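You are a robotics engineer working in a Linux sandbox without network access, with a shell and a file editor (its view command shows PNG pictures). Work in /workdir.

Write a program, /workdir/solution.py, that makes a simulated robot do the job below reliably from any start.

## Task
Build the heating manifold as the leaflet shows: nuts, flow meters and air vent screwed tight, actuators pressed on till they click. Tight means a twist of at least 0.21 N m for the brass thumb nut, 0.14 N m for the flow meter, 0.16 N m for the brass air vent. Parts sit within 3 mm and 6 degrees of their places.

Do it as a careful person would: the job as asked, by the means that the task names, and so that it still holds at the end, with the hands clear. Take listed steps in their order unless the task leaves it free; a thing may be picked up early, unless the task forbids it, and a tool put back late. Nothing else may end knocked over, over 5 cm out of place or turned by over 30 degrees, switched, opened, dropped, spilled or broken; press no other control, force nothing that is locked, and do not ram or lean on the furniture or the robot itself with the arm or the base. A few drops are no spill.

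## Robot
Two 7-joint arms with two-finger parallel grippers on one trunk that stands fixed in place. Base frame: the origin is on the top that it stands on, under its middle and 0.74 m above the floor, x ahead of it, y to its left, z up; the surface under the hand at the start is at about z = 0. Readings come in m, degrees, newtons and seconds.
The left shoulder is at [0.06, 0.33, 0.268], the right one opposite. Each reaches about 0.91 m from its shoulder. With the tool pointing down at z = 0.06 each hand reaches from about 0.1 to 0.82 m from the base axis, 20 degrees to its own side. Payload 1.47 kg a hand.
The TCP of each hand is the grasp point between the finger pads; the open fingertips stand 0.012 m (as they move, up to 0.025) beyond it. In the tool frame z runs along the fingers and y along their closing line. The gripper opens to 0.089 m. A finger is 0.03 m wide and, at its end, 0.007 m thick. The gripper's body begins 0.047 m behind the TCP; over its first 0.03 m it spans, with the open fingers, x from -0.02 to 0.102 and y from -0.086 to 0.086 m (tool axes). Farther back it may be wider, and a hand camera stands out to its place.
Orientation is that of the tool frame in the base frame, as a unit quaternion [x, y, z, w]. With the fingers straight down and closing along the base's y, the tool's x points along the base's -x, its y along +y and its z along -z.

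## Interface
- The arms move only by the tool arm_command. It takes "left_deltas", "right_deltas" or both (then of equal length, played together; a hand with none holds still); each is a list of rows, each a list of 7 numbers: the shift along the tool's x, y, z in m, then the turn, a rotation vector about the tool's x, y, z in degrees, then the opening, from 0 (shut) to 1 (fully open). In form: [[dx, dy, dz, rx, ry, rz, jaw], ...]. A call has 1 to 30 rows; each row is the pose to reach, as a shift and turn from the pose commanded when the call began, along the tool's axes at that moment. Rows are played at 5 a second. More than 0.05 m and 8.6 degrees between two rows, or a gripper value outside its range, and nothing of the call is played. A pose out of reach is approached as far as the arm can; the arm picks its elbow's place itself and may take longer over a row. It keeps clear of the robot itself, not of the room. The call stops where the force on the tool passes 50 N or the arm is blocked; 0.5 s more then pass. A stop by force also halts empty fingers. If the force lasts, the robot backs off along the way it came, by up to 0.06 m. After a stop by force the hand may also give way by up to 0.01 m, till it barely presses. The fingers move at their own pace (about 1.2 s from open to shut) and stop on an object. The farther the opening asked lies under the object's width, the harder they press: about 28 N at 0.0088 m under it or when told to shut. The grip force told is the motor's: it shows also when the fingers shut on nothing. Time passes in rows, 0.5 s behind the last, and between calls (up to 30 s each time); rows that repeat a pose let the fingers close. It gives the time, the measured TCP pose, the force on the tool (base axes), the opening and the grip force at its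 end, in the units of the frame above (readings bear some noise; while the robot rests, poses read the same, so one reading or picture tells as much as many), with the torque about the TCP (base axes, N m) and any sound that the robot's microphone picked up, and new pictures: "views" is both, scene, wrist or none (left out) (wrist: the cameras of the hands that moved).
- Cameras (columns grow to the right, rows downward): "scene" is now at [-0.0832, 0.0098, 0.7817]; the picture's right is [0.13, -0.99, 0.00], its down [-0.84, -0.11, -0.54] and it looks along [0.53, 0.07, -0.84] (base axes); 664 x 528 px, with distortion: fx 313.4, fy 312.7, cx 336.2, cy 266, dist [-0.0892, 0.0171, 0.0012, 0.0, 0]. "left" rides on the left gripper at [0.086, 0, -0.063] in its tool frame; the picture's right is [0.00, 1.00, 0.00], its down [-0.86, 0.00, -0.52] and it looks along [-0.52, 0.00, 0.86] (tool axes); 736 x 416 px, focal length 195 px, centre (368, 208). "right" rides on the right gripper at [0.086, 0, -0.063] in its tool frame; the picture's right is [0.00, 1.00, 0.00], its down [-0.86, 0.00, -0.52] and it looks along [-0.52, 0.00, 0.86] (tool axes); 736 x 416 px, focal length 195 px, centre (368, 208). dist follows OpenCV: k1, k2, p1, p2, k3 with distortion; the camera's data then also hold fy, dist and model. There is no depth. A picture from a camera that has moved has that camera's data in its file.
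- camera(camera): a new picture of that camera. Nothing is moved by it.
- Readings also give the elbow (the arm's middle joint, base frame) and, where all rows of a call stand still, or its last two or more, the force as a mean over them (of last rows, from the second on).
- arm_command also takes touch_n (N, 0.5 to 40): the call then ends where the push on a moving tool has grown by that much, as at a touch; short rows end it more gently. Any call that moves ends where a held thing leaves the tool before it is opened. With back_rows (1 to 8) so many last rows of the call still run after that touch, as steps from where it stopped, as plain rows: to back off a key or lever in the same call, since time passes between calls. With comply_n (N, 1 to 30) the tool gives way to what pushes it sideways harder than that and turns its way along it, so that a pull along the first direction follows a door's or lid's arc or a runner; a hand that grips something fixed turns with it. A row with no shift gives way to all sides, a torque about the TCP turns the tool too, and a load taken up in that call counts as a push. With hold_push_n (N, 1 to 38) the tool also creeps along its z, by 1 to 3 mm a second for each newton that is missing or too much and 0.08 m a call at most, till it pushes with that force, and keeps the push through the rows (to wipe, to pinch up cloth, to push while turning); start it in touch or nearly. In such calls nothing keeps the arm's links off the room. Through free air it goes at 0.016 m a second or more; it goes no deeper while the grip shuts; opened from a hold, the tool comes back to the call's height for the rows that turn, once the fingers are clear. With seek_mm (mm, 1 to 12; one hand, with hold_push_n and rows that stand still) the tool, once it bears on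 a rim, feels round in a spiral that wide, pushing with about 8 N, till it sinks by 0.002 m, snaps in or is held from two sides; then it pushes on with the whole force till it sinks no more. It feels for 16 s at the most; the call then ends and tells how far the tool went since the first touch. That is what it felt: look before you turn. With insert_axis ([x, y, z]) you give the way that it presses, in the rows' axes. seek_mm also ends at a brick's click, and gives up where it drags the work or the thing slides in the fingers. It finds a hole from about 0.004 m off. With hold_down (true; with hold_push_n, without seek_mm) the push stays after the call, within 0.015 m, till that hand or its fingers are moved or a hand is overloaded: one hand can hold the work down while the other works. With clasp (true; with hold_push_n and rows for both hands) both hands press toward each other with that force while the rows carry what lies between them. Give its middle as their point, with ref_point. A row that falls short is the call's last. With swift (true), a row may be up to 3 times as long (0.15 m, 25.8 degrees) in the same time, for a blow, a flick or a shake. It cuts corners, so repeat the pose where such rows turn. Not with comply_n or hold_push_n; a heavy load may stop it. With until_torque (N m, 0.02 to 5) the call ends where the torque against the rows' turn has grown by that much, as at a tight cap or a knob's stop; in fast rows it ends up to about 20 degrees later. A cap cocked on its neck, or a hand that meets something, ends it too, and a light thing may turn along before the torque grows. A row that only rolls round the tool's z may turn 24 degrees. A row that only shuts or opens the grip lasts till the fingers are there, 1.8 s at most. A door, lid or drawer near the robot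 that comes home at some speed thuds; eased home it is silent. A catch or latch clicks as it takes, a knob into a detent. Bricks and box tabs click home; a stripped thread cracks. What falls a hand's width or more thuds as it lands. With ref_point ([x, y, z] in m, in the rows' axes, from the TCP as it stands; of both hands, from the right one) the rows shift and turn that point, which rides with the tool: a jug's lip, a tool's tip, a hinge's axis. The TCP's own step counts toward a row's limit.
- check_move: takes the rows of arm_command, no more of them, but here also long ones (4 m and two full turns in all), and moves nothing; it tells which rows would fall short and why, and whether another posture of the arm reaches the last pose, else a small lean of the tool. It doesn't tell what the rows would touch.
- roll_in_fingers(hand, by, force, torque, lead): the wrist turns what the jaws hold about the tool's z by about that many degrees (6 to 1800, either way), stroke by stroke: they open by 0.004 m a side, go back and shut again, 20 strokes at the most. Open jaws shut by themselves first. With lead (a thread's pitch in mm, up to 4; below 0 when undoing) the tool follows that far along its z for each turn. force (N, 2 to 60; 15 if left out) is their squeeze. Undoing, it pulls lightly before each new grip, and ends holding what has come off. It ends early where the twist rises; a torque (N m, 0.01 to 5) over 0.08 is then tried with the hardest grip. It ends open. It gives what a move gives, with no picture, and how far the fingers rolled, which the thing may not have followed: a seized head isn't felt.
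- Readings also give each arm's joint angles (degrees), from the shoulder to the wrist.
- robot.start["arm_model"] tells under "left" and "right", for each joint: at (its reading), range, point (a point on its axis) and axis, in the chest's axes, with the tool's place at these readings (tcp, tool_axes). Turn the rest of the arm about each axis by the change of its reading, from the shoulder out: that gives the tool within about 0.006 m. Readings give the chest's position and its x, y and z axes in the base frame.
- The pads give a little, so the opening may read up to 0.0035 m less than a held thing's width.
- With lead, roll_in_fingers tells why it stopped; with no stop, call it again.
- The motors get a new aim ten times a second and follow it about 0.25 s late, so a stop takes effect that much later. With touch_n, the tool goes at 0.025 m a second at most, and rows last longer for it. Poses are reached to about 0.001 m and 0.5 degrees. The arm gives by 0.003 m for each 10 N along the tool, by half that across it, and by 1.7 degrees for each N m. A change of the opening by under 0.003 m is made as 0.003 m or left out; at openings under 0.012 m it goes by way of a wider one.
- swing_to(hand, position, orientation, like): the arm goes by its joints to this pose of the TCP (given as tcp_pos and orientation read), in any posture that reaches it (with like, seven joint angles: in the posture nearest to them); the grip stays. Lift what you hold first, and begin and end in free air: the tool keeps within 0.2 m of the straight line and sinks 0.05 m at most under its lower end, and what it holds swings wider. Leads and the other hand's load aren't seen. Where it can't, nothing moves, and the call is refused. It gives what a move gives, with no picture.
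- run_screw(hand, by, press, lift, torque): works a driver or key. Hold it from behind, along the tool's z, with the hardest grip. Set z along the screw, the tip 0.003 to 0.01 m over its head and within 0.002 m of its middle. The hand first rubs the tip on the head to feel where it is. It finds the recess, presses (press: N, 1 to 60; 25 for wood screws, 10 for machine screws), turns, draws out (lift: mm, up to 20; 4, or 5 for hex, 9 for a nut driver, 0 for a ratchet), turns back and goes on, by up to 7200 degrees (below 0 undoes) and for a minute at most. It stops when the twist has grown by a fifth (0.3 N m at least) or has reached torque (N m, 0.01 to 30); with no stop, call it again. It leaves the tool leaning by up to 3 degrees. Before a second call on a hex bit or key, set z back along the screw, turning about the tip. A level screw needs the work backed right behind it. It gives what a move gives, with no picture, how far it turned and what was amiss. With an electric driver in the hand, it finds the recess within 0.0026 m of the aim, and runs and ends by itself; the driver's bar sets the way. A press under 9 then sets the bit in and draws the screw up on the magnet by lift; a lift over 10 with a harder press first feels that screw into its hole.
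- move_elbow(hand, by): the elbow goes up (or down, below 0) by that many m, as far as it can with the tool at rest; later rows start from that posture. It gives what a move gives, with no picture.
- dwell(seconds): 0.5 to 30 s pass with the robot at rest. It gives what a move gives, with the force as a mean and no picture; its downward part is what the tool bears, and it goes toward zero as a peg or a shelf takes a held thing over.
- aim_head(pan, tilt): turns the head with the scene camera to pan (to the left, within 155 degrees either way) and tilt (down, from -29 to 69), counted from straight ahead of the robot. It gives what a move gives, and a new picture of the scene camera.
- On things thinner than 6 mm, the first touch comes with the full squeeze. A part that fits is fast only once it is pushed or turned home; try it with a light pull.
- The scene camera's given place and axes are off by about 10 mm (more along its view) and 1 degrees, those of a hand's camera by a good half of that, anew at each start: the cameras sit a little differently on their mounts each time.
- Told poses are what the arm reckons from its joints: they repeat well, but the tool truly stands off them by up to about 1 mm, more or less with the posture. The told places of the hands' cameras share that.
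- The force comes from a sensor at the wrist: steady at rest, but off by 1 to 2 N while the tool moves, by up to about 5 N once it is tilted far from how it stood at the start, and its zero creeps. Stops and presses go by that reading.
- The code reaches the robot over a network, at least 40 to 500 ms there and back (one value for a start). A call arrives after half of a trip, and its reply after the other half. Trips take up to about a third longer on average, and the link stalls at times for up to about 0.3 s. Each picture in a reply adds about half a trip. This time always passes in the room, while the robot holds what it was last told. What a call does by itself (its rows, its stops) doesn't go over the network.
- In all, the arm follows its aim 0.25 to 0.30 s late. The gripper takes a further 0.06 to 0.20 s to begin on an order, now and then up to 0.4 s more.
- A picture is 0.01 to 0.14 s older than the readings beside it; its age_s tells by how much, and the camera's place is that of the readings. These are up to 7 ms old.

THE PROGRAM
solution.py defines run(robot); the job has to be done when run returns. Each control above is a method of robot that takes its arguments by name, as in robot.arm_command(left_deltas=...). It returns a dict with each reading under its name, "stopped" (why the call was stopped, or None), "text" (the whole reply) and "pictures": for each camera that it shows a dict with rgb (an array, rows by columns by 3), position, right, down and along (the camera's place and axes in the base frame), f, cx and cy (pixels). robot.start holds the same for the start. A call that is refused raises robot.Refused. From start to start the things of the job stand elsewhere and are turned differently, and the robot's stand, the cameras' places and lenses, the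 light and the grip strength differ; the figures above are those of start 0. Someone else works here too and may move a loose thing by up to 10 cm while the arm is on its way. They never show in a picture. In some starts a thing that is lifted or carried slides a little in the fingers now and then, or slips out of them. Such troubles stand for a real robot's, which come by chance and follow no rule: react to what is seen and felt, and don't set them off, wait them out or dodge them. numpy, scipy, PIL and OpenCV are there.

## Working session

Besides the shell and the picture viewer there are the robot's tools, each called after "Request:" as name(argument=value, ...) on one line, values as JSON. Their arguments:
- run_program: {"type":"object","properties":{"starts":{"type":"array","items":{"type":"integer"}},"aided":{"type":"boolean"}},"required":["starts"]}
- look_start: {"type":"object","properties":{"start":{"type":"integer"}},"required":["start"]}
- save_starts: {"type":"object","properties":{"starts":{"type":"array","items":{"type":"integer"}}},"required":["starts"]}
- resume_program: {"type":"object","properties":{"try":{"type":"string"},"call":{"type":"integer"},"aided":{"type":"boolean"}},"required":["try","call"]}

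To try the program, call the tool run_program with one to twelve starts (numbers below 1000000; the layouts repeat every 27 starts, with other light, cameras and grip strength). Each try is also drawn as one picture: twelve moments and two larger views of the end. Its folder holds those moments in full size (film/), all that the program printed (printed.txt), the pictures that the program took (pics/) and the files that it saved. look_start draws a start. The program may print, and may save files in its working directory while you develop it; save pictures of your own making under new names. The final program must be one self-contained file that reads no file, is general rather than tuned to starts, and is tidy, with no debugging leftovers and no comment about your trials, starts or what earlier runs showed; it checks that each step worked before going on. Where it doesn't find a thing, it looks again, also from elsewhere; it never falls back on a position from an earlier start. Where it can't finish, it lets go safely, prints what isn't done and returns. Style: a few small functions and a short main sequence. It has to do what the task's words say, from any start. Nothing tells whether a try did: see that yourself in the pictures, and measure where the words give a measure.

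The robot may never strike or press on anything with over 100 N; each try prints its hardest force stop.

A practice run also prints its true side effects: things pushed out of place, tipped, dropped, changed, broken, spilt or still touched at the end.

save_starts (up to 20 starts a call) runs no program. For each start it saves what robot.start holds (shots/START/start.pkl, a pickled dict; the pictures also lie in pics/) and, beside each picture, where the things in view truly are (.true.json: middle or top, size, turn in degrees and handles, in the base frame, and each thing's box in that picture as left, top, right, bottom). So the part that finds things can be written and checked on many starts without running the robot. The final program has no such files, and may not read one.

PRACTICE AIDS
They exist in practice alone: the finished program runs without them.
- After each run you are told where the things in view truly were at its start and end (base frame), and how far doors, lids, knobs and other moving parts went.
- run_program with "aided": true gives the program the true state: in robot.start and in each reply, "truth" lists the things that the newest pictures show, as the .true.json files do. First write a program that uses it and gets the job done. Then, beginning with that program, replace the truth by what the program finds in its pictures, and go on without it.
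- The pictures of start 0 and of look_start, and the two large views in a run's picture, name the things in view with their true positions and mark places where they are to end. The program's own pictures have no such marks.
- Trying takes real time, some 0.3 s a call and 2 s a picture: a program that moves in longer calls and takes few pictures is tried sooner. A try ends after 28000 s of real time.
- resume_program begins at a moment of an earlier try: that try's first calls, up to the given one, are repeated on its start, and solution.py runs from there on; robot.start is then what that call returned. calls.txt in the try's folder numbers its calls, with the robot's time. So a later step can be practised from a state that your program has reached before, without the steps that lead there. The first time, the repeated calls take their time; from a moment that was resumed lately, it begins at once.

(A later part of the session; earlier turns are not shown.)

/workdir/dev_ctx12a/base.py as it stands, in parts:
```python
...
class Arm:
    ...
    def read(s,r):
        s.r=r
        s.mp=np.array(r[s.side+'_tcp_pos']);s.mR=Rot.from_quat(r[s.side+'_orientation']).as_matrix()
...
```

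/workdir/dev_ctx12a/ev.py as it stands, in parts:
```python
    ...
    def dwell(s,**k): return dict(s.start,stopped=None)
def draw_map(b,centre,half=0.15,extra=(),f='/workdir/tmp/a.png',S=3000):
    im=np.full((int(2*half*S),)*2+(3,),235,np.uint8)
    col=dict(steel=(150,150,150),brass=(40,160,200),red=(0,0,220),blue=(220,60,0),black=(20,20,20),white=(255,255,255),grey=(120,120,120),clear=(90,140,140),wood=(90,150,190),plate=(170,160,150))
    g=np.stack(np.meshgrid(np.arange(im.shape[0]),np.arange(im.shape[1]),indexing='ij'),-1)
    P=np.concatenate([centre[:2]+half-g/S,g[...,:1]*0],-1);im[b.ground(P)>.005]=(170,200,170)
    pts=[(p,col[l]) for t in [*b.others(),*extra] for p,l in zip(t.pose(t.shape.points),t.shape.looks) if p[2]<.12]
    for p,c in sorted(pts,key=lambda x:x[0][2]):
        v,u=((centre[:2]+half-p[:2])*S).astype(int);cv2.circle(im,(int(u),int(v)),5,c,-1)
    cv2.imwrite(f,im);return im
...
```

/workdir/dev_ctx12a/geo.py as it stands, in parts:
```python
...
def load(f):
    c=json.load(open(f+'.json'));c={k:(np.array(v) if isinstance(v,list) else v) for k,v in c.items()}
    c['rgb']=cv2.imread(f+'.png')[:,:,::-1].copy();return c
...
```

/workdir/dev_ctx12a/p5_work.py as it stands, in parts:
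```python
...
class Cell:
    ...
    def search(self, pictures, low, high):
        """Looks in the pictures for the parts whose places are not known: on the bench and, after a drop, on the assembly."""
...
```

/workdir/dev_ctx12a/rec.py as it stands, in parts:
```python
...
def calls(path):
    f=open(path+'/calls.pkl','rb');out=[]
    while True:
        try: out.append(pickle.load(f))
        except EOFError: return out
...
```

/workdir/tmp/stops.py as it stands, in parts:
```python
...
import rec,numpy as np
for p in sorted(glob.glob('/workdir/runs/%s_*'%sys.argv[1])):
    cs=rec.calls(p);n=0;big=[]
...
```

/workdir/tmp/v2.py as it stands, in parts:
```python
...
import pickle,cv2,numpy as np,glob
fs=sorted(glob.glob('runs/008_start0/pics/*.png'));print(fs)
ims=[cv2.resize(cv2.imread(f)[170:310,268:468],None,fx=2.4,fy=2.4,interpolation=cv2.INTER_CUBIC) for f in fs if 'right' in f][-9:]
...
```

Request:
run_program(starts=[324,325,326,327,328,329,330,331,332,333,334,335])

```text
start 324: the program ran to its end; ended at 2259 s after 762 calls; force stops 0; side effects: none; picture: runs/030_start324/film.png
truly, at the start (base frame, m): red flow bar middle [0.485, 0.441, 0.047], turned 11.0 degrees; blue return bar middle [0.286, 0.373, 0.047], turned 90.0 degrees; clamp strap middle [0.199, 0.256, 0.012], turned -159.0 degrees; clamp strap middle [0.245, -0.055, 0.014], turned 65.0 degrees; red lock collar middle [0.194, -0.279, 0.011], turned -122.0 degrees; red lock collar middle [0.417, -0.374, 0.016], turned 8.0 degrees; red lock collar middle [0.534, -0.372, 0.016], turned -156.0 degrees; red thermometer middle [0.358, -0.29, 0.025], turned -60.0 degrees; blue thermometer middle [0.314, -0.394, 0.012], turned 174.0 degrees; brass thumb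 nut middle [0.195, 0.089, 0.009], turned -163.0 degrees; brass thumb nut middle [0.209, -0.198, 0.016], turned -128.0 degrees; flow meter middle [0.531, -0.31, 0.02], turned -157.0 degrees; flow meter middle [0.366, -0.143, 0.02], turned -143.0 degrees; flow meter middle [0.464, -0.362, 0.02], turned 99.0 degrees; brass air vent middle [0.248, -0.394, 0.02], turned -60.0 degrees; white actuator middle [0.334, -0.208, 0.03], turned 87.0 degrees
truly, at the end (base frame, m): red flow bar middle [0.452, 0.049, 0.06], turned -90.0 degrees; blue return bar middle [0.362, 0.051, 0.06], turned -90.0 degrees; clamp strap middle [0.407, -0.038, 0.079], turned -90.0 degrees; clamp strap middle [0.407, 0.139, 0.079], turned 90.0 degrees; red lock collar middle [0.453, -0.001, 0.102], turned -173.0 degrees; red lock collar middle [0.452, 0.099, 0.102], turned -34.0 degrees; red lock collar middle [0.452, 0.049, 0.102], turned -159.0 degrees; red thermometer middle [0.453, -0.078, 0.094], turned -63.0 degrees; blue thermometer middle [0.363, -0.078, 0.094], turned -174.0 degrees; brass thumb nut middle [0.408, -0.038, 0.094], turned 172.0 degrees; brass thumb nut middle [0.407, 0.138, 0.094], turned -167.0 degrees; flow meter middle [0.452, 0.049, 0.112], turned -96.0 degrees; flow meter middle [0.452, 0.099, 0.112], turned -103.0 degrees; flow meter middle [0.452, -0.001, 0.112], turned -51.0 degrees; brass air vent middle [0.452, 0.177, 0.109], turned -77.0 degrees; white actuator middle [0.362, 0.101, 0.107], turned -144.0 degrees
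The manifold is built.

start 325: the program ran to its end; ended at 2290 s after 790 calls; force stops 0; side effects: none; picture: runs/030_start325/film.png
truly, at the start (base frame, m): red flow bar middle [0.374, 0.365, 0.048], turned 155.0 degrees; blue return bar middle [0.408, 0.245, 0.051], turned 0.0 degrees; clamp strap middle [0.195, 0.103, 0.012], turned -170.0 degrees; clamp strap middle [0.265, -0.184, 0.014], turned -90.0 degrees; red lock collar middle [0.313, -0.443, 0.011], turned 134.0 degrees; red lock collar middle [0.379, -0.376, 0.016], turned 160.0 degrees; red lock collar middle [0.534, -0.424, 0.016], turned 122.0 degrees; red thermometer middle [0.535, -0.296, 0.025], turned 135.0 degrees; blue thermometer middle [0.303, -0.239, 0.025], turned 89.0 degrees; brass thumb nut middle [0.285, 0.095, 0.016], turned -160.0 degrees; brass thumb nut middle [0.389, -0.215, 0.016], turned 57.0 degrees; flow meter middle [0.52, -0.358, 0.02], turned 4.0 degrees; flow meter middle [0.217, -0.084, 0.018], turned -139.0 degrees; flow meter middle [0.244, -0.5, 0.011], turned 95.0 degrees; brass air vent middle [0.556, -0.366, 0.024], turned -142.0 degrees; white actuator middle [0.19, -0.248, 0.025], turned -153.0 degrees
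truly, at the end (base frame, m): red flow bar middle [0.454, -0.002, 0.06], turned -90.0 degrees; blue return bar middle [0.364, 0.0, 0.06], turned -90.0 degrees; clamp strap middle [0.409, -0.089, 0.079], turned 90.0 degrees; clamp strap middle [0.41, 0.089, 0.079], turned -90.0 degrees; red lock collar middle [0.455, -0.053, 0.102], turned 135.0 degrees; red lock collar middle [0.454, 0.048, 0.102], turned 120.0 degrees; red lock collar middle [0.454, -0.002, 0.102], turned 127.0 degrees; red thermometer middle [0.454, -0.131, 0.094], turned 143.0 degrees; blue thermometer middle [0.364, -0.129, 0.094], turned 85.0 degrees; brass thumb nut middle [0.408, 0.088, 0.094], turned -173.0 degrees; brass thumb nut middle [0.408, -0.088, 0.094], turned 20.0 degrees; flow meter middle [0.454, -0.052, 0.112], turned -140.0 degrees; flow meter middle [0.454, 0.048, 0.112], turned -110.0 degrees; flow meter middle [0.454, -0.002, 0.112], turned -46.0 degrees; brass air vent middle [0.454, 0.126, 0.109], turned -95.0 degrees; white actuator middle [0.364, -0.05, 0.107], turned 117.0 degrees
The manifold is built.

start 326: the program ran to its end; ended at 2146 s after 743 calls; force stops 0; side effects: none; picture: runs/030_start326/film.png
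truly, at the start (base frame, m): red flow bar middle [0.426, 0.287, 0.051], turned -177.0 degrees; blue return bar middle [0.232, 0.181, 0.047], turned -160.0 degrees; clamp strap middle [0.219, 0.046, 0.013], turned 128.0 degrees; clamp strap middle [0.196, -0.147, 0.012], turned 92.0 degrees; red lock collar middle [0.391, -0.409, 0.016], turned 98.0 degrees; red lock collar middle [0.192, -0.309, 0.007], turned 33.0 degrees; red lock collar middle [0.23, -0.478, 0.016], turned 104.0 degrees; red thermometer middle [0.511, -0.474, 0.025], turned 20.0 degrees; blue thermometer middle [0.282, -0.392, 0.025], turned 159.0 degrees; brass thumb nut middle [0.238, -0.064, 0.016], turned -30.0 degrees; brass thumb nut middle [0.271, -0.292, 0.016], turned 83.0 degrees; flow meter middle [0.223, -0.206, 0.02], turned -164.0 degrees; flow meter middle [0.414, -0.514, 0.011], turned 139.0 degrees; flow meter middle [0.447, -0.486, 0.016], turned 4.0 degrees; brass air vent middle [0.536, -0.336, 0.024], turned -131.0 degrees; white actuator middle [0.445, -0.279, 0.03], turned 15.0 degrees
truly, at the end (base frame, m): red flow bar middle [0.454, -0.05, 0.06], turned -90.0 degrees; blue return bar middle [0.363, -0.049, 0.06], turned -90.0 degrees; clamp strap middle [0.409, 0.039, 0.079], turned 90.0 degrees; clamp strap middle [0.408, -0.139, 0.079], turned 89.0 degrees; red lock collar middle [0.454, 0.0, 0.102], turned 107.0 degrees; red lock collar middle [0.454, -0.1, 0.102], turned 67.0 degrees; red lock collar middle [0.453, -0.05, 0.102], turned 96.0 degrees; red thermometer middle [0.454, -0.177, 0.094], turned 26.0 degrees; blue thermometer middle [0.363, -0.178, 0.094], turned 161.0 degrees; brass thumb nut middle [0.408, 0.038, 0.094], turned -64.0 degrees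; brass thumb nut middle [0.408, -0.138, 0.094], turned 43.0 degrees; flow meter middle [0.454, -0.1, 0.112], turned 100.0 degrees; flow meter middle [0.453, 0.0, 0.112], turned 65.0 degrees; flow meter middle [0.454, -0.05, 0.112], turned -77.0 degrees; brass air vent middle [0.453, 0.078, 0.109], turned -77.0 degrees; white actuator middle [0.363, -0.099, 0.107], turned -137.0 degrees
Trying again, as the fingers did not close on the nut.
The manifold is built.

start 327: the program ran to its end; ended at 2283 s after 829 calls; force stops 0; side effects: none; picture: runs/030_start327/film.png
truly, at the start (base frame, m): red flow bar middle [0.421, 0.463, 0.047], turned -40.0 degrees; blue return bar middle [0.259, 0.222, 0.03], turned 167.0 degrees; clamp strap middle [0.218, 0.133, 0.017], turned 0.0 degrees; clamp strap middle [0.159, 0.089, 0.014], turned 168.0 degrees; red lock collar middle [0.169, -0.339, 0.016], turned 171.0 degrees; red lock collar middle [0.481, -0.264, 0.016], turned 36.0 degrees; red lock collar middle [0.528, -0.206, 0.016], turned 38.0 degrees; red thermometer middle [0.346, -0.176, 0.025], turned -86.0 degrees; blue thermometer middle [0.502, -0.334, 0.025], turned -39.0 degrees; brass thumb nut middle [0.231, 0.351, 0.016], turned 91.0 degrees; brass thumb nut middle [0.227, -0.302, 0.016], turned 98.0 degrees; flow meter middle [0.226, -0.012, 0.02], turned -140.0 degrees; flow meter middle [0.29, -0.187, 0.02], turned 115.0 degrees; flow meter middle [0.341, -0.296, 0.02], turned 128.0 degrees; brass air vent middle [0.035, -0.094, 0.016], turned 173.0 degrees; white actuator middle [0.413, -0.138, 0.03], turned 123.0 degrees
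truly, at the end (base frame, m): red flow bar middle [0.404, 0.05, 0.06], turned -90.0 degrees; blue return bar middle [0.314, 0.05, 0.06], turned -90.0 degrees; clamp strap middle [0.359, 0.138, 0.079], turned -90.0 degrees; clamp strap middle [0.358, -0.038, 0.079], turned 90.0 degrees; red lock collar middle [0.404, 0.0, 0.102], turned -75.0 degrees; red lock collar middle [0.404, 0.1, 0.102], turned 73.0 degrees; red lock collar middle [0.404, 0.049, 0.102], turned 36.0 degrees; red thermometer middle [0.404, -0.078, 0.094], turned -77.0 degrees; blue thermometer middle [0.315, -0.077, 0.094], turned -38.0 degrees; brass thumb nut middle [0.358, -0.038, 0.094], turned 63.0 degrees; brass thumb nut middle [0.358, 0.138, 0.094], turned 69.0 degrees; flow meter middle [0.404, 0.0, 0.112], turned 101.0 degrees; flow meter middle [0.404, 0.1, 0.112], turned -106.0 degrees; flow meter middle [0.404, 0.05, 0.112], turned -103.0 degrees; brass air vent middle [0.404, 0.178, 0.109], turned -176.0 degrees; white actuator middle [0.314, 0.1, 0.107], turned -29.0 degrees
Trying again, as the fingers did not close on the vent.
The manifold is built.

start 328: the program ran to its end; ended at 2127 s after 773 calls; force stops 0; side effects: none; picture: runs/030_start328/film.png
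truly, at the start (base frame, m): red flow bar middle [0.358, 0.335, 0.051], turned 0.0 degrees; blue return bar middle [0.358, 0.245, 0.051], turned 0.0 degrees; clamp strap middle [0.147, -0.021, 0.012], turned 150.0 degrees; clamp strap middle [0.169, 0.118, 0.012], turned 87.0 degrees; red lock collar middle [0.429, -0.193, 0.016], turned 116.0 degrees; red lock collar middle [0.235, -0.081, 0.016], turned -62.0 degrees; red lock collar middle [0.16, -0.285, 0.016], turned -57.0 degrees; red thermometer middle [0.491, -0.424, 0.025], turned 60.0 degrees; blue thermometer middle [0.151, -0.221, 0.016], turned 77.0 degrees; brass thumb nut middle [0.215, 0.158, 0.016], turned 81.0 degrees; brass thumb nut middle [0.228, -0.135, 0.016], turned 96.0 degrees; flow meter middle [0.356, -0.218, 0.02], turned -24.0 degrees; flow meter middle [0.499, -0.27, 0.02], turned -29.0 degrees; flow meter middle [0.456, -0.308, 0.02], turned -13.0 degrees; brass air vent middle [0.311, -0.289, 0.024], turned -78.0 degrees; white actuator middle [0.527, -0.336, 0.03], turned 83.0 degrees
truly, at the end (base frame, m): red flow bar middle [0.402, 0.001, 0.06], turned -90.0 degrees; blue return bar middle [0.313, 0.0, 0.06], turned -90.0 degrees; clamp strap middle [0.358, -0.087, 0.079], turned 90.0 degrees; clamp strap middle [0.359, 0.088, 0.079], turned 90.0 degrees; red lock collar middle [0.403, 0.051, 0.102], turned 117.0 degrees; red lock collar middle [0.403, 0.0, 0.102], turned -105.0 degrees; red lock collar middle [0.403, -0.049, 0.102], turned -8.0 degrees; red thermometer middle [0.403, -0.127, 0.094], turned 55.0 degrees; blue thermometer middle [0.313, -0.127, 0.094], turned 82.0 degrees; brass thumb nut middle [0.358, -0.088, 0.094], turned 42.0 degrees; brass thumb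 nut middle [0.358, 0.088, 0.094], turned 67.0 degrees; flow meter middle [0.402, 0.051, 0.112], turned -112.0 degrees; flow meter middle [0.402, 0.001, 0.112], turned -102.0 degrees; flow meter middle [0.402, -0.049, 0.112], turned -81.0 degrees; brass air vent middle [0.402, 0.129, 0.109], turned -92.0 degrees; white actuator middle [0.313, 0.0, 0.107], turned -143.0 degrees
Trying again, as the meter slipped.
The manifold is built.

start 329: the program ran to its end; ended at 2314 s after 786 calls; force stops 0; side effects: none; picture: runs/030_start329/film.png
truly, at the start (base frame, m): red flow bar middle [0.385, 0.506, 0.022], turned -162.0 degrees; blue return bar middle [0.408, 0.295, 0.051], turned 0.0 degrees; clamp strap middle [0.247, 0.194, 0.014], turned -54.0 degrees; clamp strap middle [0.273, -0.096, 0.017], turned 169.0 degrees; red lock collar middle [0.42, -0.377, 0.016], turned 92.0 degrees; red lock collar middle [0.201, -0.287, 0.013], turned -157.0 degrees; red lock collar middle [0.398, -0.298, 0.016], turned 151.0 degrees; red thermometer middle [0.503, -0.268, 0.025], turned 163.0 degrees; blue thermometer middle [0.351, -0.394, 0.012], turned 42.0 degrees; brass thumb nut middle [0.201, 0.101, 0.012], turned -100.0 degrees; brass thumb nut middle [0.211, -0.105, 0.016], turned 111.0 degrees; flow meter middle [0.349, -0.281, 0.02], turned -118.0 degrees; flow meter middle [0.218, -0.364, 0.019], turned -94.0 degrees; flow meter middle [0.283, -0.389, 0.016], turned -104.0 degrees; brass air vent middle [0.48, -0.199, 0.025], turned -59.0 degrees; white actuator middle [0.368, -0.168, 0.03], turned 40.0 degrees
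truly, at the end (base frame, m): red flow bar middle [0.454, 0.05, 0.06], turned -90.0 degrees; blue return bar middle [0.364, 0.05, 0.06], turned -90.0 degrees; clamp strap middle [0.409, -0.036, 0.079], turned -89.0 degrees; clamp strap middle [0.408, 0.14, 0.079], turned 90.0 degrees; red lock collar middle [0.454, 0.05, 0.102], turned 88.0 degrees; red lock collar middle [0.454, 0.0, 0.102], turned 158.0 degrees; red lock collar middle [0.454, 0.101, 0.102], turned 118.0 degrees; red thermometer middle [0.455, -0.078, 0.094], turned 161.0 degrees; blue thermometer middle [0.364, -0.077, 0.094], turned 66.0 degrees; brass thumb nut middle [0.408, -0.038, 0.094], turned -95.0 degrees; brass thumb nut middle [0.408, 0.138, 0.094], turned 71.0 degrees; flow meter middle [0.454, 0.0, 0.112], turned -119.0 degrees; flow meter middle [0.454, 0.05, 0.112], turned -72.0 degrees; flow meter middle [0.454, 0.1, 0.112], turned -123.0 degrees; brass air vent middle [0.454, 0.178, 0.109], turned 120.0 degrees; white actuator middle [0.364, 0.1, 0.107], turned -101.0 degrees
The manifold is built.

start 330: the program ran to its end; ended at 2191 s after 749 calls; force stops 0; side effects: none; picture: runs/030_start330/film.png
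truly, at the start (base frame, m): red flow bar middle [0.408, 0.285, 0.051], turned 0.0 degrees; blue return bar middle [0.24, 0.221, 0.047], turned -175.0 degrees; clamp strap middle [0.221, -0.04, 0.012], turned 91.0 degrees; clamp strap middle [0.268, -0.135, 0.017], turned 0.0 degrees; red lock collar middle [0.3, -0.263, 0.016], turned 104.0 degrees; red lock collar middle [0.444, -0.241, 0.016], turned -63.0 degrees; red lock collar middle [0.22, -0.479, 0.016], turned -150.0 degrees; red thermometer middle [0.453, -0.375, 0.027], turned -24.0 degrees; blue thermometer middle [0.336, -0.457, 0.025], turned -177.0 degrees; brass thumb nut middle [0.427, 0.149, 0.016], turned 172.0 degrees; brass thumb nut middle [0.252, -0.285, 0.016], turned 77.0 degrees; flow meter middle [0.245, -0.379, 0.02], turned 96.0 degrees; flow meter middle [0.128, -0.122, 0.011], turned 147.0 degrees; flow meter middle [0.308, -0.35, 0.02], turned -98.0 degrees; brass air vent middle [0.407, -0.309, 0.025], turned -173.0 degrees; white actuator middle [0.55, -0.425, 0.03], turned 138.0 degrees
truly, at the end (base frame, m): red flow bar middle [0.454, -0.049, 0.06], turned -90.0 degrees; blue return bar middle [0.364, -0.05, 0.06], turned -90.0 degrees; clamp strap middle [0.41, -0.137, 0.079], turned 90.0 degrees; clamp strap middle [0.409, 0.039, 0.079], turned 90.0 degrees; red lock collar middle [0.454, 0.001, 0.102], turned 131.0 degrees; red lock collar middle [0.453, -0.049, 0.102], turned -63.0 degrees; red lock collar middle [0.454, -0.099, 0.102], turned -155.0 degrees; red thermometer middle [0.454, -0.177, 0.094], turned -151.0 degrees; blue thermometer middle [0.364, -0.178, 0.094], turned 177.0 degrees; brass thumb nut middle [0.408, 0.038, 0.094], turned 142.0 degrees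; brass thumb nut middle [0.408, -0.138, 0.094], turned 48.0 degrees; flow meter middle [0.453, -0.099, 0.112], turned -106.0 degrees; flow meter middle [0.454, 0.001, 0.112], turned 144.0 degrees; flow meter middle [0.453, -0.049, 0.112], turned -105.0 degrees; brass air vent middle [0.454, 0.079, 0.109], turned -52.0 degrees; white actuator middle [0.364, 0.0, 0.107], turned -101.0 degrees
The manifold is built.

start 331: the program ran to its end; ended at 2414 s after 820 calls; force stops 0; side effects: none; picture: runs/030_start331/film.png
truly, at the start (base frame, m): red flow bar middle [0.433, 0.456, 0.047], turned -14.0 degrees; blue return bar middle [0.408, 0.295, 0.051], turned 0.0 degrees; clamp strap middle [0.245, 0.163, 0.017], turned 25.0 degrees; clamp strap middle [0.268, -0.035, 0.017], turned 0.0 degrees; red lock collar middle [0.462, -0.393, 0.011], turned -73.0 degrees; red lock collar middle [0.379, -0.228, 0.016], turned -40.0 degrees; red lock collar middle [0.208, -0.396, 0.007], turned -155.0 degrees; red thermometer middle [0.571, -0.231, 0.025], turned 139.0 degrees; blue thermometer middle [0.217, -0.088, 0.025], turned -110.0 degrees; brass thumb nut middle [0.221, 0.331, 0.016], turned 143.0 degrees; brass thumb nut middle [0.313, -0.371, 0.016], turned 80.0 degrees; flow meter middle [0.157, -0.064, 0.011], turned -27.0 degrees; flow meter middle [0.217, -0.299, 0.018], turned 113.0 degrees; flow meter middle [0.494, -0.165, 0.02], turned -109.0 degrees; brass air vent middle [0.544, -0.362, 0.025], turned -40.0 degrees; white actuator middle [0.4, -0.142, 0.03], turned 179.0 degrees
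truly, at the end (base frame, m): red flow bar middle [0.454, 0.048, 0.06], turned -90.0 degrees; blue return bar middle [0.364, 0.05, 0.06], turned -90.0 degrees; clamp strap middle [0.409, 0.137, 0.079], turned 90.0 degrees; clamp strap middle [0.409, -0.037, 0.079], turned -90.0 degrees; red lock collar middle [0.453, 0.048, 0.102], turned -29.0 degrees; red lock collar middle [0.454, 0.098, 0.102], turned -6.0 degrees; red lock collar middle [0.453, -0.002, 0.102], turned 158.0 degrees; red thermometer middle [0.454, -0.08, 0.094], turned -61.0 degrees; blue thermometer middle [0.364, -0.077, 0.094], turned -111.0 degrees; brass thumb nut middle [0.408, 0.138, 0.094], turned 111.0 degrees; brass thumb nut middle [0.408, -0.038, 0.094], turned 50.0 degrees; flow meter middle [0.454, 0.048, 0.112], turned -95.0 degrees; flow meter middle [0.454, -0.002, 0.112], turned -73.0 degrees; flow meter middle [0.454, 0.098, 0.112], turned -78.0 degrees; brass air vent middle [0.453, 0.176, 0.109], turned 21.0 degrees; white actuator middle [0.363, 0.05, 0.107], turned -107.0 degrees
Trying again, as the fingers did not close on the red thermometer.
The manifold is built.

start 332: the program ran to its end; ended at 2575 s after 903 calls; force stops 0; side effects: none; picture: runs/030_start332/film.png
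truly, at the start (base frame, m): red flow bar middle [0.363, 0.425, 0.048], turned -32.0 degrees; blue return bar middle [0.408, 0.295, 0.051], turned 0.0 degrees; clamp strap middle [0.4, 0.248, 0.017], turned -85.0 degrees; clamp strap middle [0.218, 0.076, 0.012], turned -57.0 degrees; red lock collar middle [0.215, -0.261, 0.016], turned -139.0 degrees; red lock collar middle [0.212, -0.199, 0.016], turned 90.0 degrees; red lock collar middle [0.508, -0.37, 0.016], turned 169.0 degrees; red thermometer middle [0.267, -0.173, 0.025], turned -13.0 degrees; blue thermometer middle [0.531, -0.313, 0.025], turned -108.0 degrees; brass thumb nut middle [0.196, 0.268, 0.009], turned 10.0 degrees; brass thumb nut middle [0.436, -0.15, 0.016], turned 108.0 degrees; flow meter middle [0.233, -0.1, 0.02], turned -65.0 degrees; flow meter middle [0.198, -0.38, 0.016], turned -154.0 degrees; flow meter middle [0.396, -0.336, 0.02], turned -29.0 degrees; brass air vent middle [0.321, -0.143, 0.024], turned -73.0 degrees; white actuator middle [0.304, -0.33, 0.03], turned -151.0 degrees
truly, at the end (base frame, m): red flow bar middle [0.454, 0.05, 0.06], turned -90.0 degrees; blue return bar middle [0.364, 0.05, 0.06], turned -90.0 degrees; clamp strap middle [0.41, 0.137, 0.079], turned -91.0 degrees; clamp strap middle [0.407, -0.037, 0.079], turned -90.0 degrees; red lock collar middle [0.453, 0.0, 0.102], turned -129.0 degrees; red lock collar middle [0.454, 0.049, 0.102], turned 57.0 degrees; red lock collar middle [0.454, 0.101, 0.102], turned -169.0 degrees; red thermometer middle [0.453, -0.077, 0.094], turned -17.0 degrees; blue thermometer middle [0.364, -0.078, 0.094], turned -115.0 degrees; brass thumb nut middle [0.408, -0.038, 0.094], turned -109.0 degrees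; brass thumb nut middle [0.408, 0.138, 0.094], turned 73.0 degrees; flow meter middle [0.454, 0.1, 0.112], turned -81.0 degrees; flow meter middle [0.453, 0.0, 0.112], turned -57.0 degrees; flow meter middle [0.454, 0.05, 0.112], turned -94.0 degrees; brass air vent middle [0.454, 0.178, 0.109], turned -104.0 degrees; white actuator middle [0.364, 0.1, 0.107], turned -23.0 degrees
Trying again, as the nut slipped.
Trying again, as the meter slipped.
Trying again, as the actuator slipped.
The manifold is built.

start 333: the program ran to its end; ended at 2459 s after 766 calls; force stops 0; side effects: none; picture: runs/030_start333/film.png
truly, at the start (base frame, m): red flow bar middle [0.42, 0.417, 0.051], turned -179.0 degrees; blue return bar middle [0.408, 0.345, 0.051], turned 0.0 degrees; clamp strap middle [0.213, 0.189, 0.012], turned -43.0 degrees; clamp strap middle [0.205, -0.123, 0.012], turned -95.0 degrees; red lock collar middle [0.305, -0.118, 0.016], turned 158.0 degrees; red lock collar middle [0.514, -0.185, 0.016], turned 157.0 degrees; red lock collar middle [0.203, -0.229, 0.014], turned -168.0 degrees; red thermometer middle [0.301, -0.334, 0.016], turned -43.0 degrees; blue thermometer middle [0.49, -0.317, 0.025], turned 91.0 degrees; brass thumb nut middle [0.42, 0.492, 0.016], turned 150.0 degrees; brass thumb nut middle [0.464, -0.153, 0.016], turned 87.0 degrees; flow meter middle [0.461, -0.206, 0.02], turned 47.0 degrees; flow meter middle [0.217, -0.039, 0.018], turned 67.0 degrees; flow meter middle [0.348, -0.266, 0.02], turned -155.0 degrees; brass air vent middle [0.121, 0.058, 0.016], turned 5.0 degrees; white actuator middle [0.412, -0.202, 0.03], turned -54.0 degrees
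truly, at the end (base frame, m): red flow bar middle [0.453, 0.1, 0.06], turned -90.0 degrees; blue return bar middle [0.363, 0.099, 0.06], turned -90.0 degrees; clamp strap middle [0.409, 0.012, 0.079], turned 91.0 degrees; clamp strap middle [0.408, 0.189, 0.079], turned -90.0 degrees; red lock collar middle [0.453, 0.101, 0.102], turned 172.0 degrees; red lock collar middle [0.453, 0.151, 0.102], turned -173.0 degrees; red lock collar middle [0.453, 0.05, 0.102], turned 131.0 degrees; red thermometer middle [0.454, -0.027, 0.094], turned -41.0 degrees; blue thermometer middle [0.363, -0.029, 0.094], turned 87.0 degrees; brass thumb nut middle [0.408, 0.188, 0.094], turned 109.0 degrees; brass thumb nut middle [0.408, 0.012, 0.094], turned 57.0 degrees; flow meter middle [0.453, 0.1, 0.112], turned -73.0 degrees; flow meter middle [0.453, 0.15, 0.112], turned -107.0 degrees; flow meter middle [0.454, 0.05, 0.112], turned -99.0 degrees; brass air vent middle [0.452, 0.228, 0.109], turned 26.0 degrees; white actuator middle [0.363, 0.099, 0.107], turned -17.0 degrees
The manifold is built.

start 334: the program ran to its end; ended at 2173 s after 772 calls; force stops 0; side effects: none; picture: runs/030_start334/film.png
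truly, at the start (base frame, m): red flow bar middle [0.434, 0.428, 0.048], turned 22.0 degrees; blue return bar middle [0.408, 0.295, 0.051], turned 0.0 degrees; clamp strap middle [0.21, 0.157, 0.013], turned -17.0 degrees; clamp strap middle [0.243, -0.036, 0.014], turned -52.0 degrees; red lock collar middle [0.201, 0.054, 0.013], turned 79.0 degrees; red lock collar middle [0.216, -0.275, 0.016], turned -176.0 degrees; red lock collar middle [0.327, -0.133, 0.016], turned -74.0 degrees; red thermometer middle [0.53, -0.298, 0.025], turned 20.0 degrees; blue thermometer middle [0.34, -0.298, 0.025], turned 12.0 degrees; brass thumb nut middle [0.198, 0.298, 0.009], turned 132.0 degrees; brass thumb nut middle [0.226, -0.129, 0.016], turned -173.0 degrees; flow meter middle [0.329, -0.379, 0.017], turned -113.0 degrees; flow meter middle [0.389, -0.377, 0.017], turned -84.0 degrees; flow meter middle [0.481, -0.281, 0.02], turned -60.0 degrees; brass air vent middle [0.277, 0.085, 0.024], turned -92.0 degrees; white actuator middle [0.268, -0.206, 0.03], turned -162.0 degrees
truly, at the end (base frame, m): red flow bar middle [0.453, 0.05, 0.06], turned -90.0 degrees; blue return bar middle [0.364, 0.05, 0.06], turned -90.0 degrees; clamp strap middle [0.409, 0.139, 0.079], turned -90.0 degrees; clamp strap middle [0.409, -0.038, 0.079], turned -90.0 degrees; red lock collar middle [0.453, 0.001, 0.102], turned 71.0 degrees; red lock collar middle [0.454, 0.051, 0.102], turned -125.0 degrees; red lock collar middle [0.454, 0.1, 0.102], turned -74.0 degrees; red thermometer middle [0.454, -0.077, 0.094], turned 16.0 degrees; blue thermometer middle [0.364, -0.078, 0.094], turned 8.0 degrees; brass thumb nut middle [0.409, -0.038, 0.094], turned 57.0 degrees; brass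 thumb nut middle [0.408, 0.138, 0.094], turned 156.0 degrees; flow meter middle [0.453, 0.05, 0.112], turned -64.0 degrees; flow meter middle [0.453, 0.1, 0.112], turned -105.0 degrees; flow meter middle [0.453, 0.0, 0.112], turned -75.0 degrees; brass air vent middle [0.453, 0.178, 0.109], turned 101.0 degrees; white actuator middle [0.364, 0.1, 0.107], turned -89.0 degrees
The manifold is built.

start 335: the program ran to its end; ended at 2320 s after 762 calls; force stops 0; side effects: none; picture: runs/030_start335/film.png
truly, at the start (base frame, m): red flow bar middle [0.384, 0.354, 0.05], turned 22.0 degrees; blue return bar middle [0.358, 0.245, 0.051], turned 0.0 degrees; clamp strap middle [0.146, 0.186, 0.012], turned -20.0 degrees; clamp strap middle [0.205, -0.103, 0.017], turned -43.0 degrees; red lock collar middle [0.424, -0.212, 0.016], turned -70.0 degrees; red lock collar middle [0.348, -0.209, 0.016], turned -1.0 degrees; red lock collar middle [0.357, -0.349, 0.016], turned 93.0 degrees; blue thermometer middle [0.39, -0.444, 0.016], turned 88.0 degrees; brass thumb nut middle [0.433, 0.195, 0.016], turned 175.0 degrees; brass thumb nut middle [0.174, -0.201, 0.016], turned 99.0 degrees; flow meter middle [0.167, 0.052, 0.02], turned 138.0 degrees; flow meter middle [0.248, -0.346, 0.02], turned -173.0 degrees; flow meter middle [0.345, -0.441, 0.016], turned -102.0 degrees; brass air vent middle [0.372, -0.267, 0.025], turned 51.0 degrees; white actuator middle [0.496, -0.365, 0.03], turned 73.0 degrees; white actuator middle [0.509, -0.233, 0.03], turned 119.0 degrees
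truly, at the end (base frame, m): red flow bar middle [0.404, 0.001, 0.06], turned -90.0 degrees; blue return bar middle [0.313, 0.002, 0.06], turned -90.0 degrees; clamp strap middle [0.357, -0.088, 0.079], turned -91.0 degrees; clamp strap middle [0.359, 0.089, 0.079], turned -90.0 degrees; red lock collar middle [0.404, 0.051, 0.102], turned -84.0 degrees; red lock collar middle [0.404, 0.001, 0.102], turned -15.0 degrees; red lock collar middle [0.404, -0.049, 0.102], turned 118.0 degrees; red thermometer middle [0.403, -0.127, 0.094], turned 75.0 degrees; blue thermometer middle [0.313, -0.126, 0.094], turned 85.0 degrees; brass thumb nut middle [0.358, 0.088, 0.094], turned 136.0 degrees; brass thumb nut middle [0.358, -0.088, 0.094], turned 59.0 degrees; flow meter middle [0.404, 0.001, 0.112], turned -96.0 degrees; flow meter middle [0.403, -0.049, 0.112], turned -71.0 degrees; flow meter middle [0.404, 0.051, 0.112], turned -75.0 degrees; brass air vent middle [0.404, 0.129, 0.109], turned -83.0 degrees; white actuator middle [0.313, 0.052, 0.107], turned -103.0 degrees
Trying again, as the fingers did not close on the collar.
The manifold is built.
```

```bash
cd /workdir; cmp solution.py tmp/solution_030.py && echo same; ls runs/030_start324 runs/030_start324/film; ls runs/030_start324/pics | wc -l; ls runs/030_start324/pics | tail -4; tail -3 runs/030_start324/calls.txt; df -h /workdir | tail -1
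```

```text
same
runs/030_start324:
calls.txt
film
film.png
pics
printed.txt
solution.py

runs/030_start324/film:
00_0s.png
01_52s.png
02_97s.png
03_185s.png
04_272s.png
05_380s.png
06_614s.png
07_918s.png
08_1329s.png
09_1678s.png
10_1999s.png
11_2259s.png
352
816_right.json
816_right.png
818_right.json
818_right.png
760 2249.8 s camera
761 2257.2 s arm_command
762 2259.0 s arm_command
/dev/vda        252G   15G   67G  18% /
```

View /workdir/runs/030_start332/film.png

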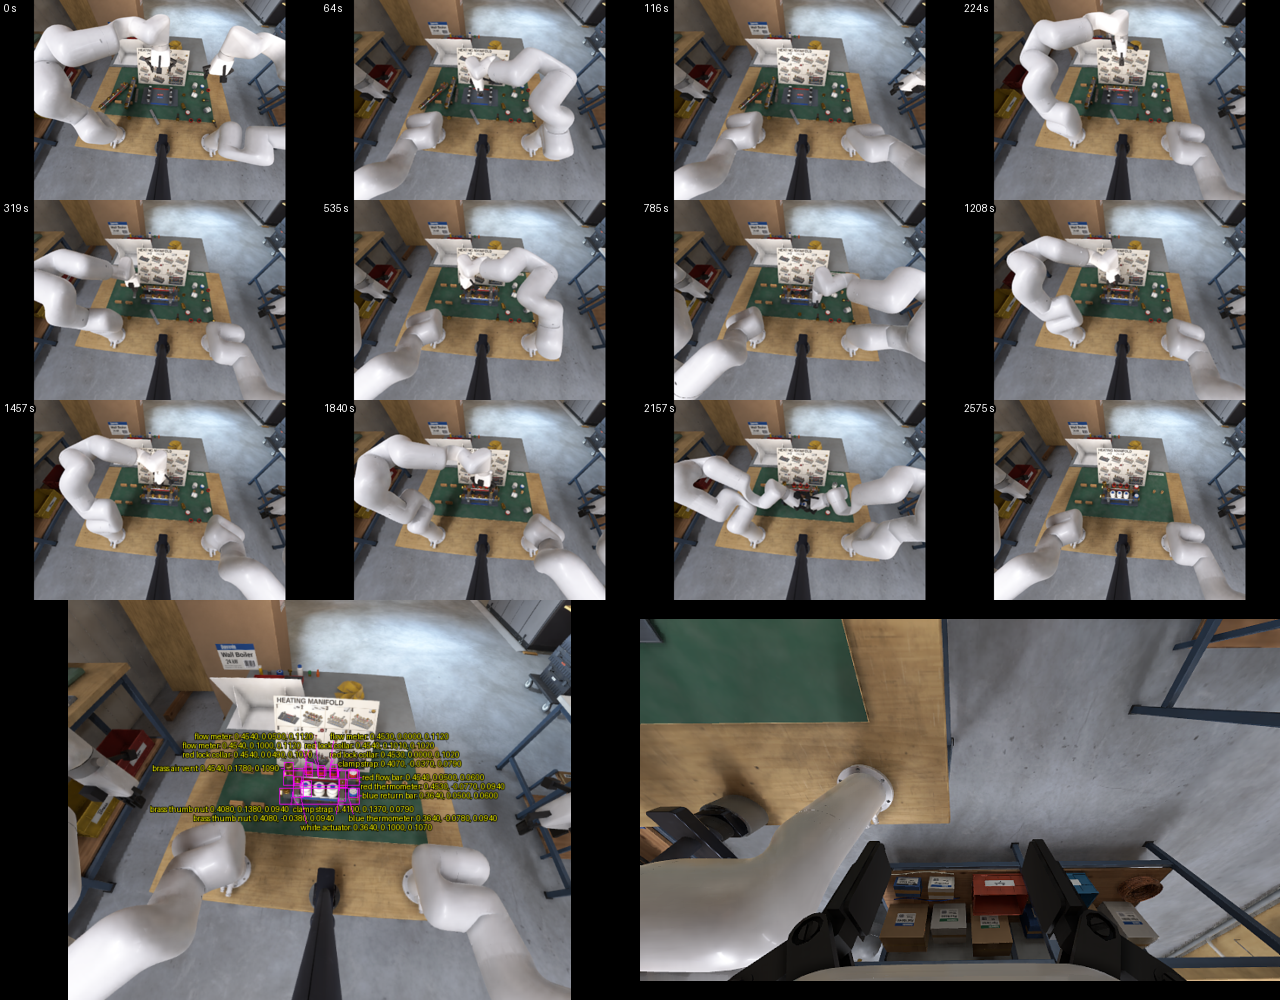

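```bash
cd /workdir; cat > tmp/endsheet.py <<'E'
"""endsheet.py RUNNO: the last side view of each try, turned to the assembly"""
import sys,glob,json,cv2,numpy as np
ims=[]
for d in sorted(glob.glob('/workdir/runs/%s_*'%sys.argv[1])):
    fs=sorted(glob.glob(d+'/pics/*.png'),key=lambda f:int(f.split('/')[-1].split('_')[0]))
    best=None
    for f in fs[-4:]:
        j=json.load(open(f[:-4]+'.json'));j=j.get('camera',j) if isinstance(j.get('camera'),dict) else j
        R=np.array([j['right'],j['down'],j['along']]);p=np.array(j['position'])
        if best is None or f==fs[-2]: best=f
    im=cv2.imread(best)[:330,68:668];cv2.putText(im,d[-3:],(5,22),0,0.8,(0,255,255),2);ims.append(im)
while len(ims)%3: ims.append(ims[0]*0)
cv2.imwrite('/workdir/tmp/a.png',np.vstack([np.hstack(ims[i:i+3]) for i in range(0,len(ims),3)]))
E
cat runs/030_start324/pics/818_right.json | head -c 600; python3 tmp/endsheet.py 030
```

```text
{"position": [0.3842, -0.16, 0.2575], "right": [-0.966, -0.2583, -0.0005], "down": [-0.2213, 0.8267, 0.5174], "along": [-0.1333, 0.4999, -0.8558], "f": 194.6, "cx": 368.0, "cy": 208.0, "age_s": 0.094}
```

View /workdir/tmp/a.png

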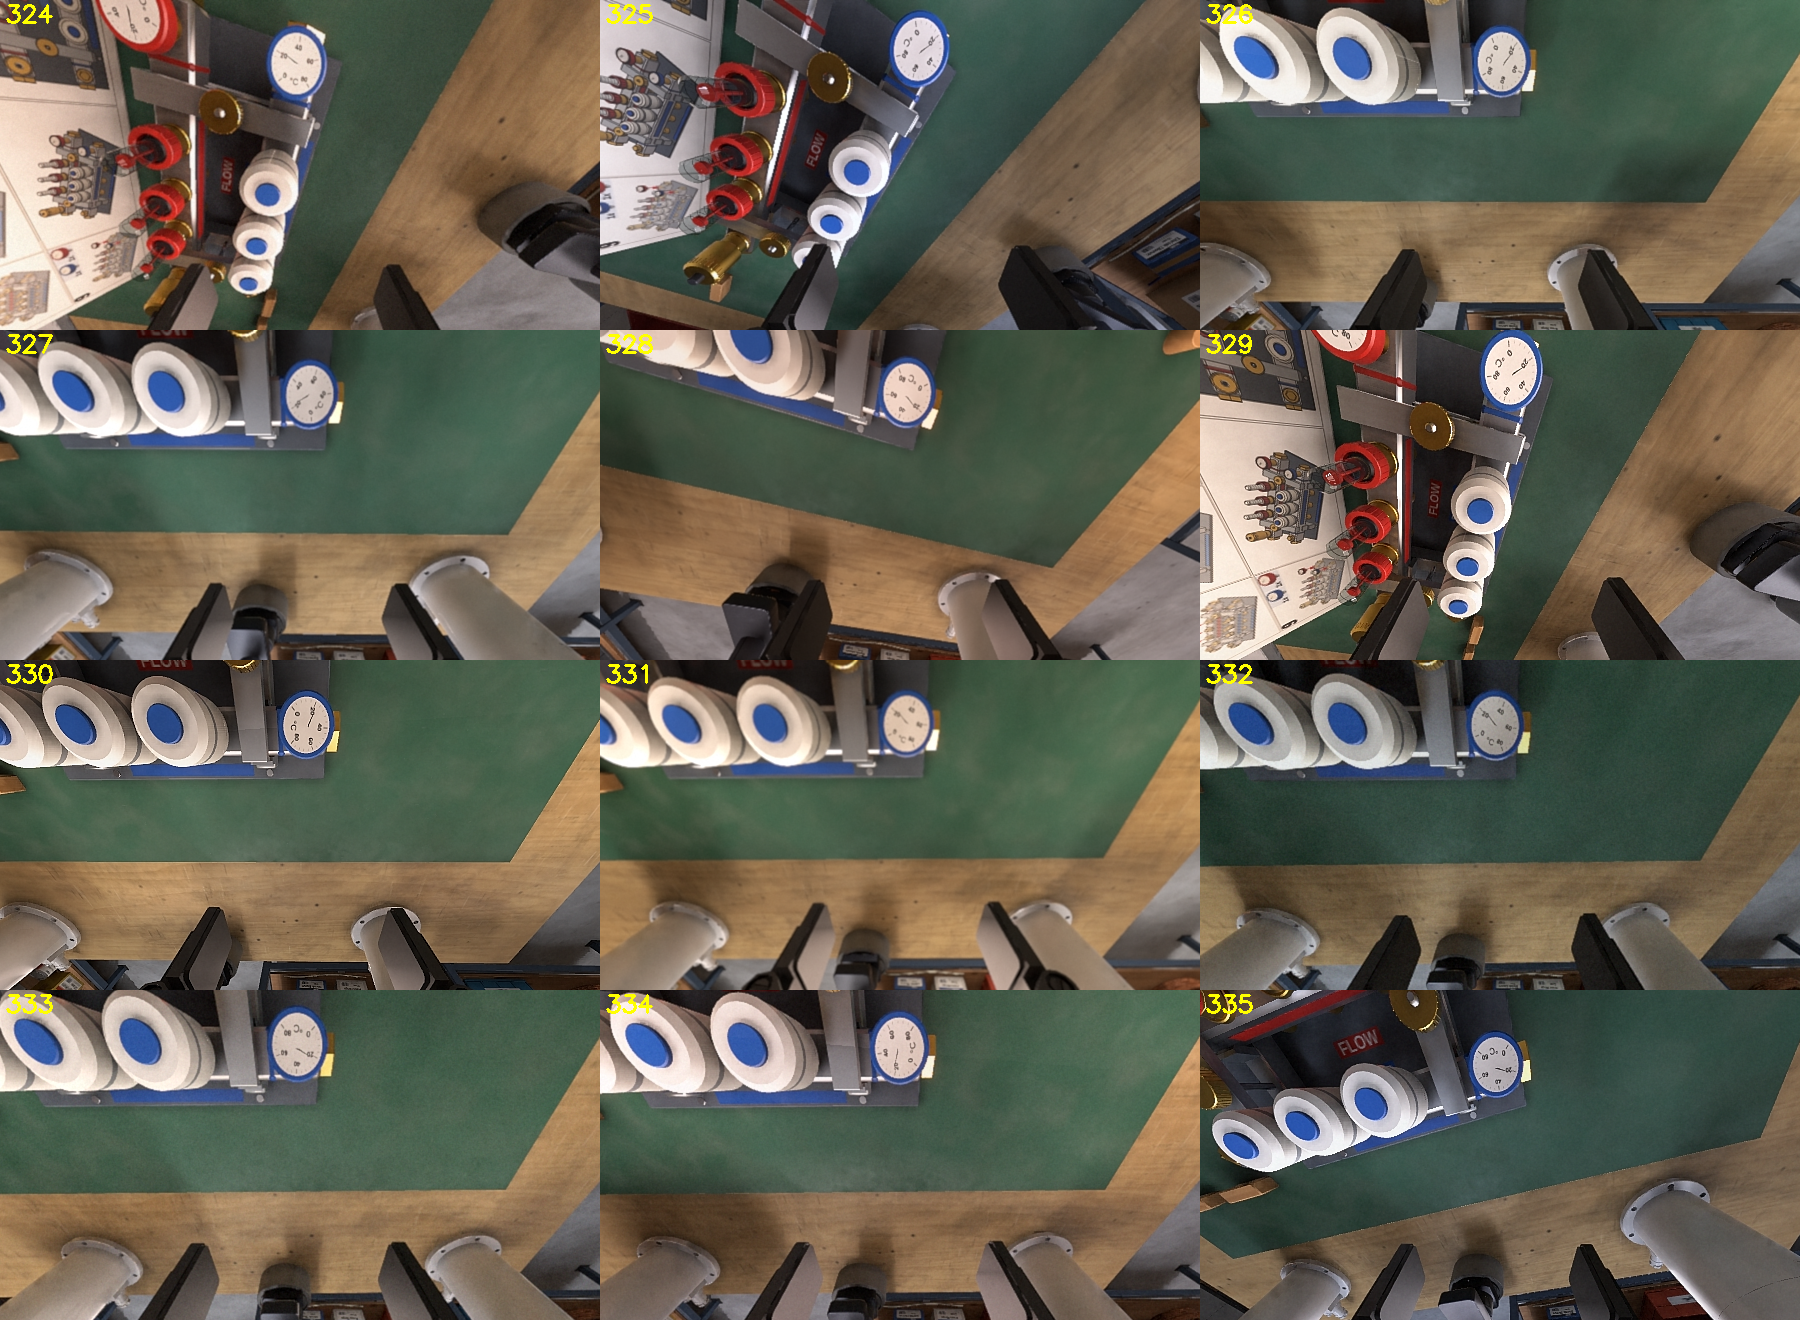

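```bash
cd /workdir; cat > tmp/len1.py <<'E'
import glob,re,sys,numpy as np
sys.path.insert(0,'/workdir/dev');import rec
rows=[]
for p in sorted(glob.glob('/workdir/runs/02[4578]_*')):
    L=open(p+'/notes.txt').read().split('\n')
    T=[x[2]['truth'] for x in rec.calls(p) if x[2].get('truth')][-1]
    n=[t['centre'] for t in T if 'nut' in t['name'] and t['centre'][2]>.09]
    if len(n)<2: continue
    mid=np.mean(n,0)[1]*1e3
    for kind,name in(('red bar','red flow bar'),('blue bar','blue return bar')):
        tr=[t['centre'][1]*1e3-mid for t in T if t['name']==name]
        offs=[]
        for l in L:
            m=re.search(r'inspect %s\S* \[(\S+?),'%kind,l)
            if m: offs.append(-float(m[1]))
        if tr and len(offs)==2: rows.append((kind=='red bar',tr[0],*offs))
r=np.array(rows)
for k in(1,0):
    q=r[r[:,0]==k];print('red' if k else 'blue',len(q),'true mean/std %.2f %.2f'%(q[:,1].mean(),q[:,1].std()))
    first,second=q[:,2],q[:,3]
    for nm,e in(('first',first),('second',second),('mean',(first+second)/2)): print('  ',nm,'err mean %.2f std %.2f max %.1f'%((e-q[:,1]).mean(),(e-q[:,1]).std(),np.abs(e-q[:,1]).max()))
print(np.round(r[np.abs(r[:,1])>1.4],1))
E
python3 tmp/len1.py
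```

```text
red 41 true mean/std 0.02 1.05
   first err mean -0.25 std 1.08 max 3.5
   second err mean -0.09 std 0.97 max 2.3
   mean err mean -0.17 std 0.95 max 2.4
blue 42 true mean/std -0.26 1.14
   first err mean -0.04 std 0.89 max 1.9
   second err mean 0.15 std 1.01 max 2.4
   mean err mean 0.05 std 0.91 max 2.1
[[ 1.  -2.  -0.3 -0.2]
 [ 1.   2.   0.6  0.5]
 [ 0.  -2.  -0.1 -0. ]
 [ 1.  -2.  -0.8 -0.9]
 [ 0.   2.   0.3  0.6]
 [ 0.  -2.  -1.  -0.8]
 [ 0.  -3.  -1.1 -0.8]
 [ 0.  -2.  -0.2 -0.2]
 [ 1.   3.  -0.5  1.6]
 [ 0.  -2.  -0.6 -0.5]
 [ 0.   3.   1.3  0.6]
 [ 1.  -2.  -1.8 -1.6]]
```

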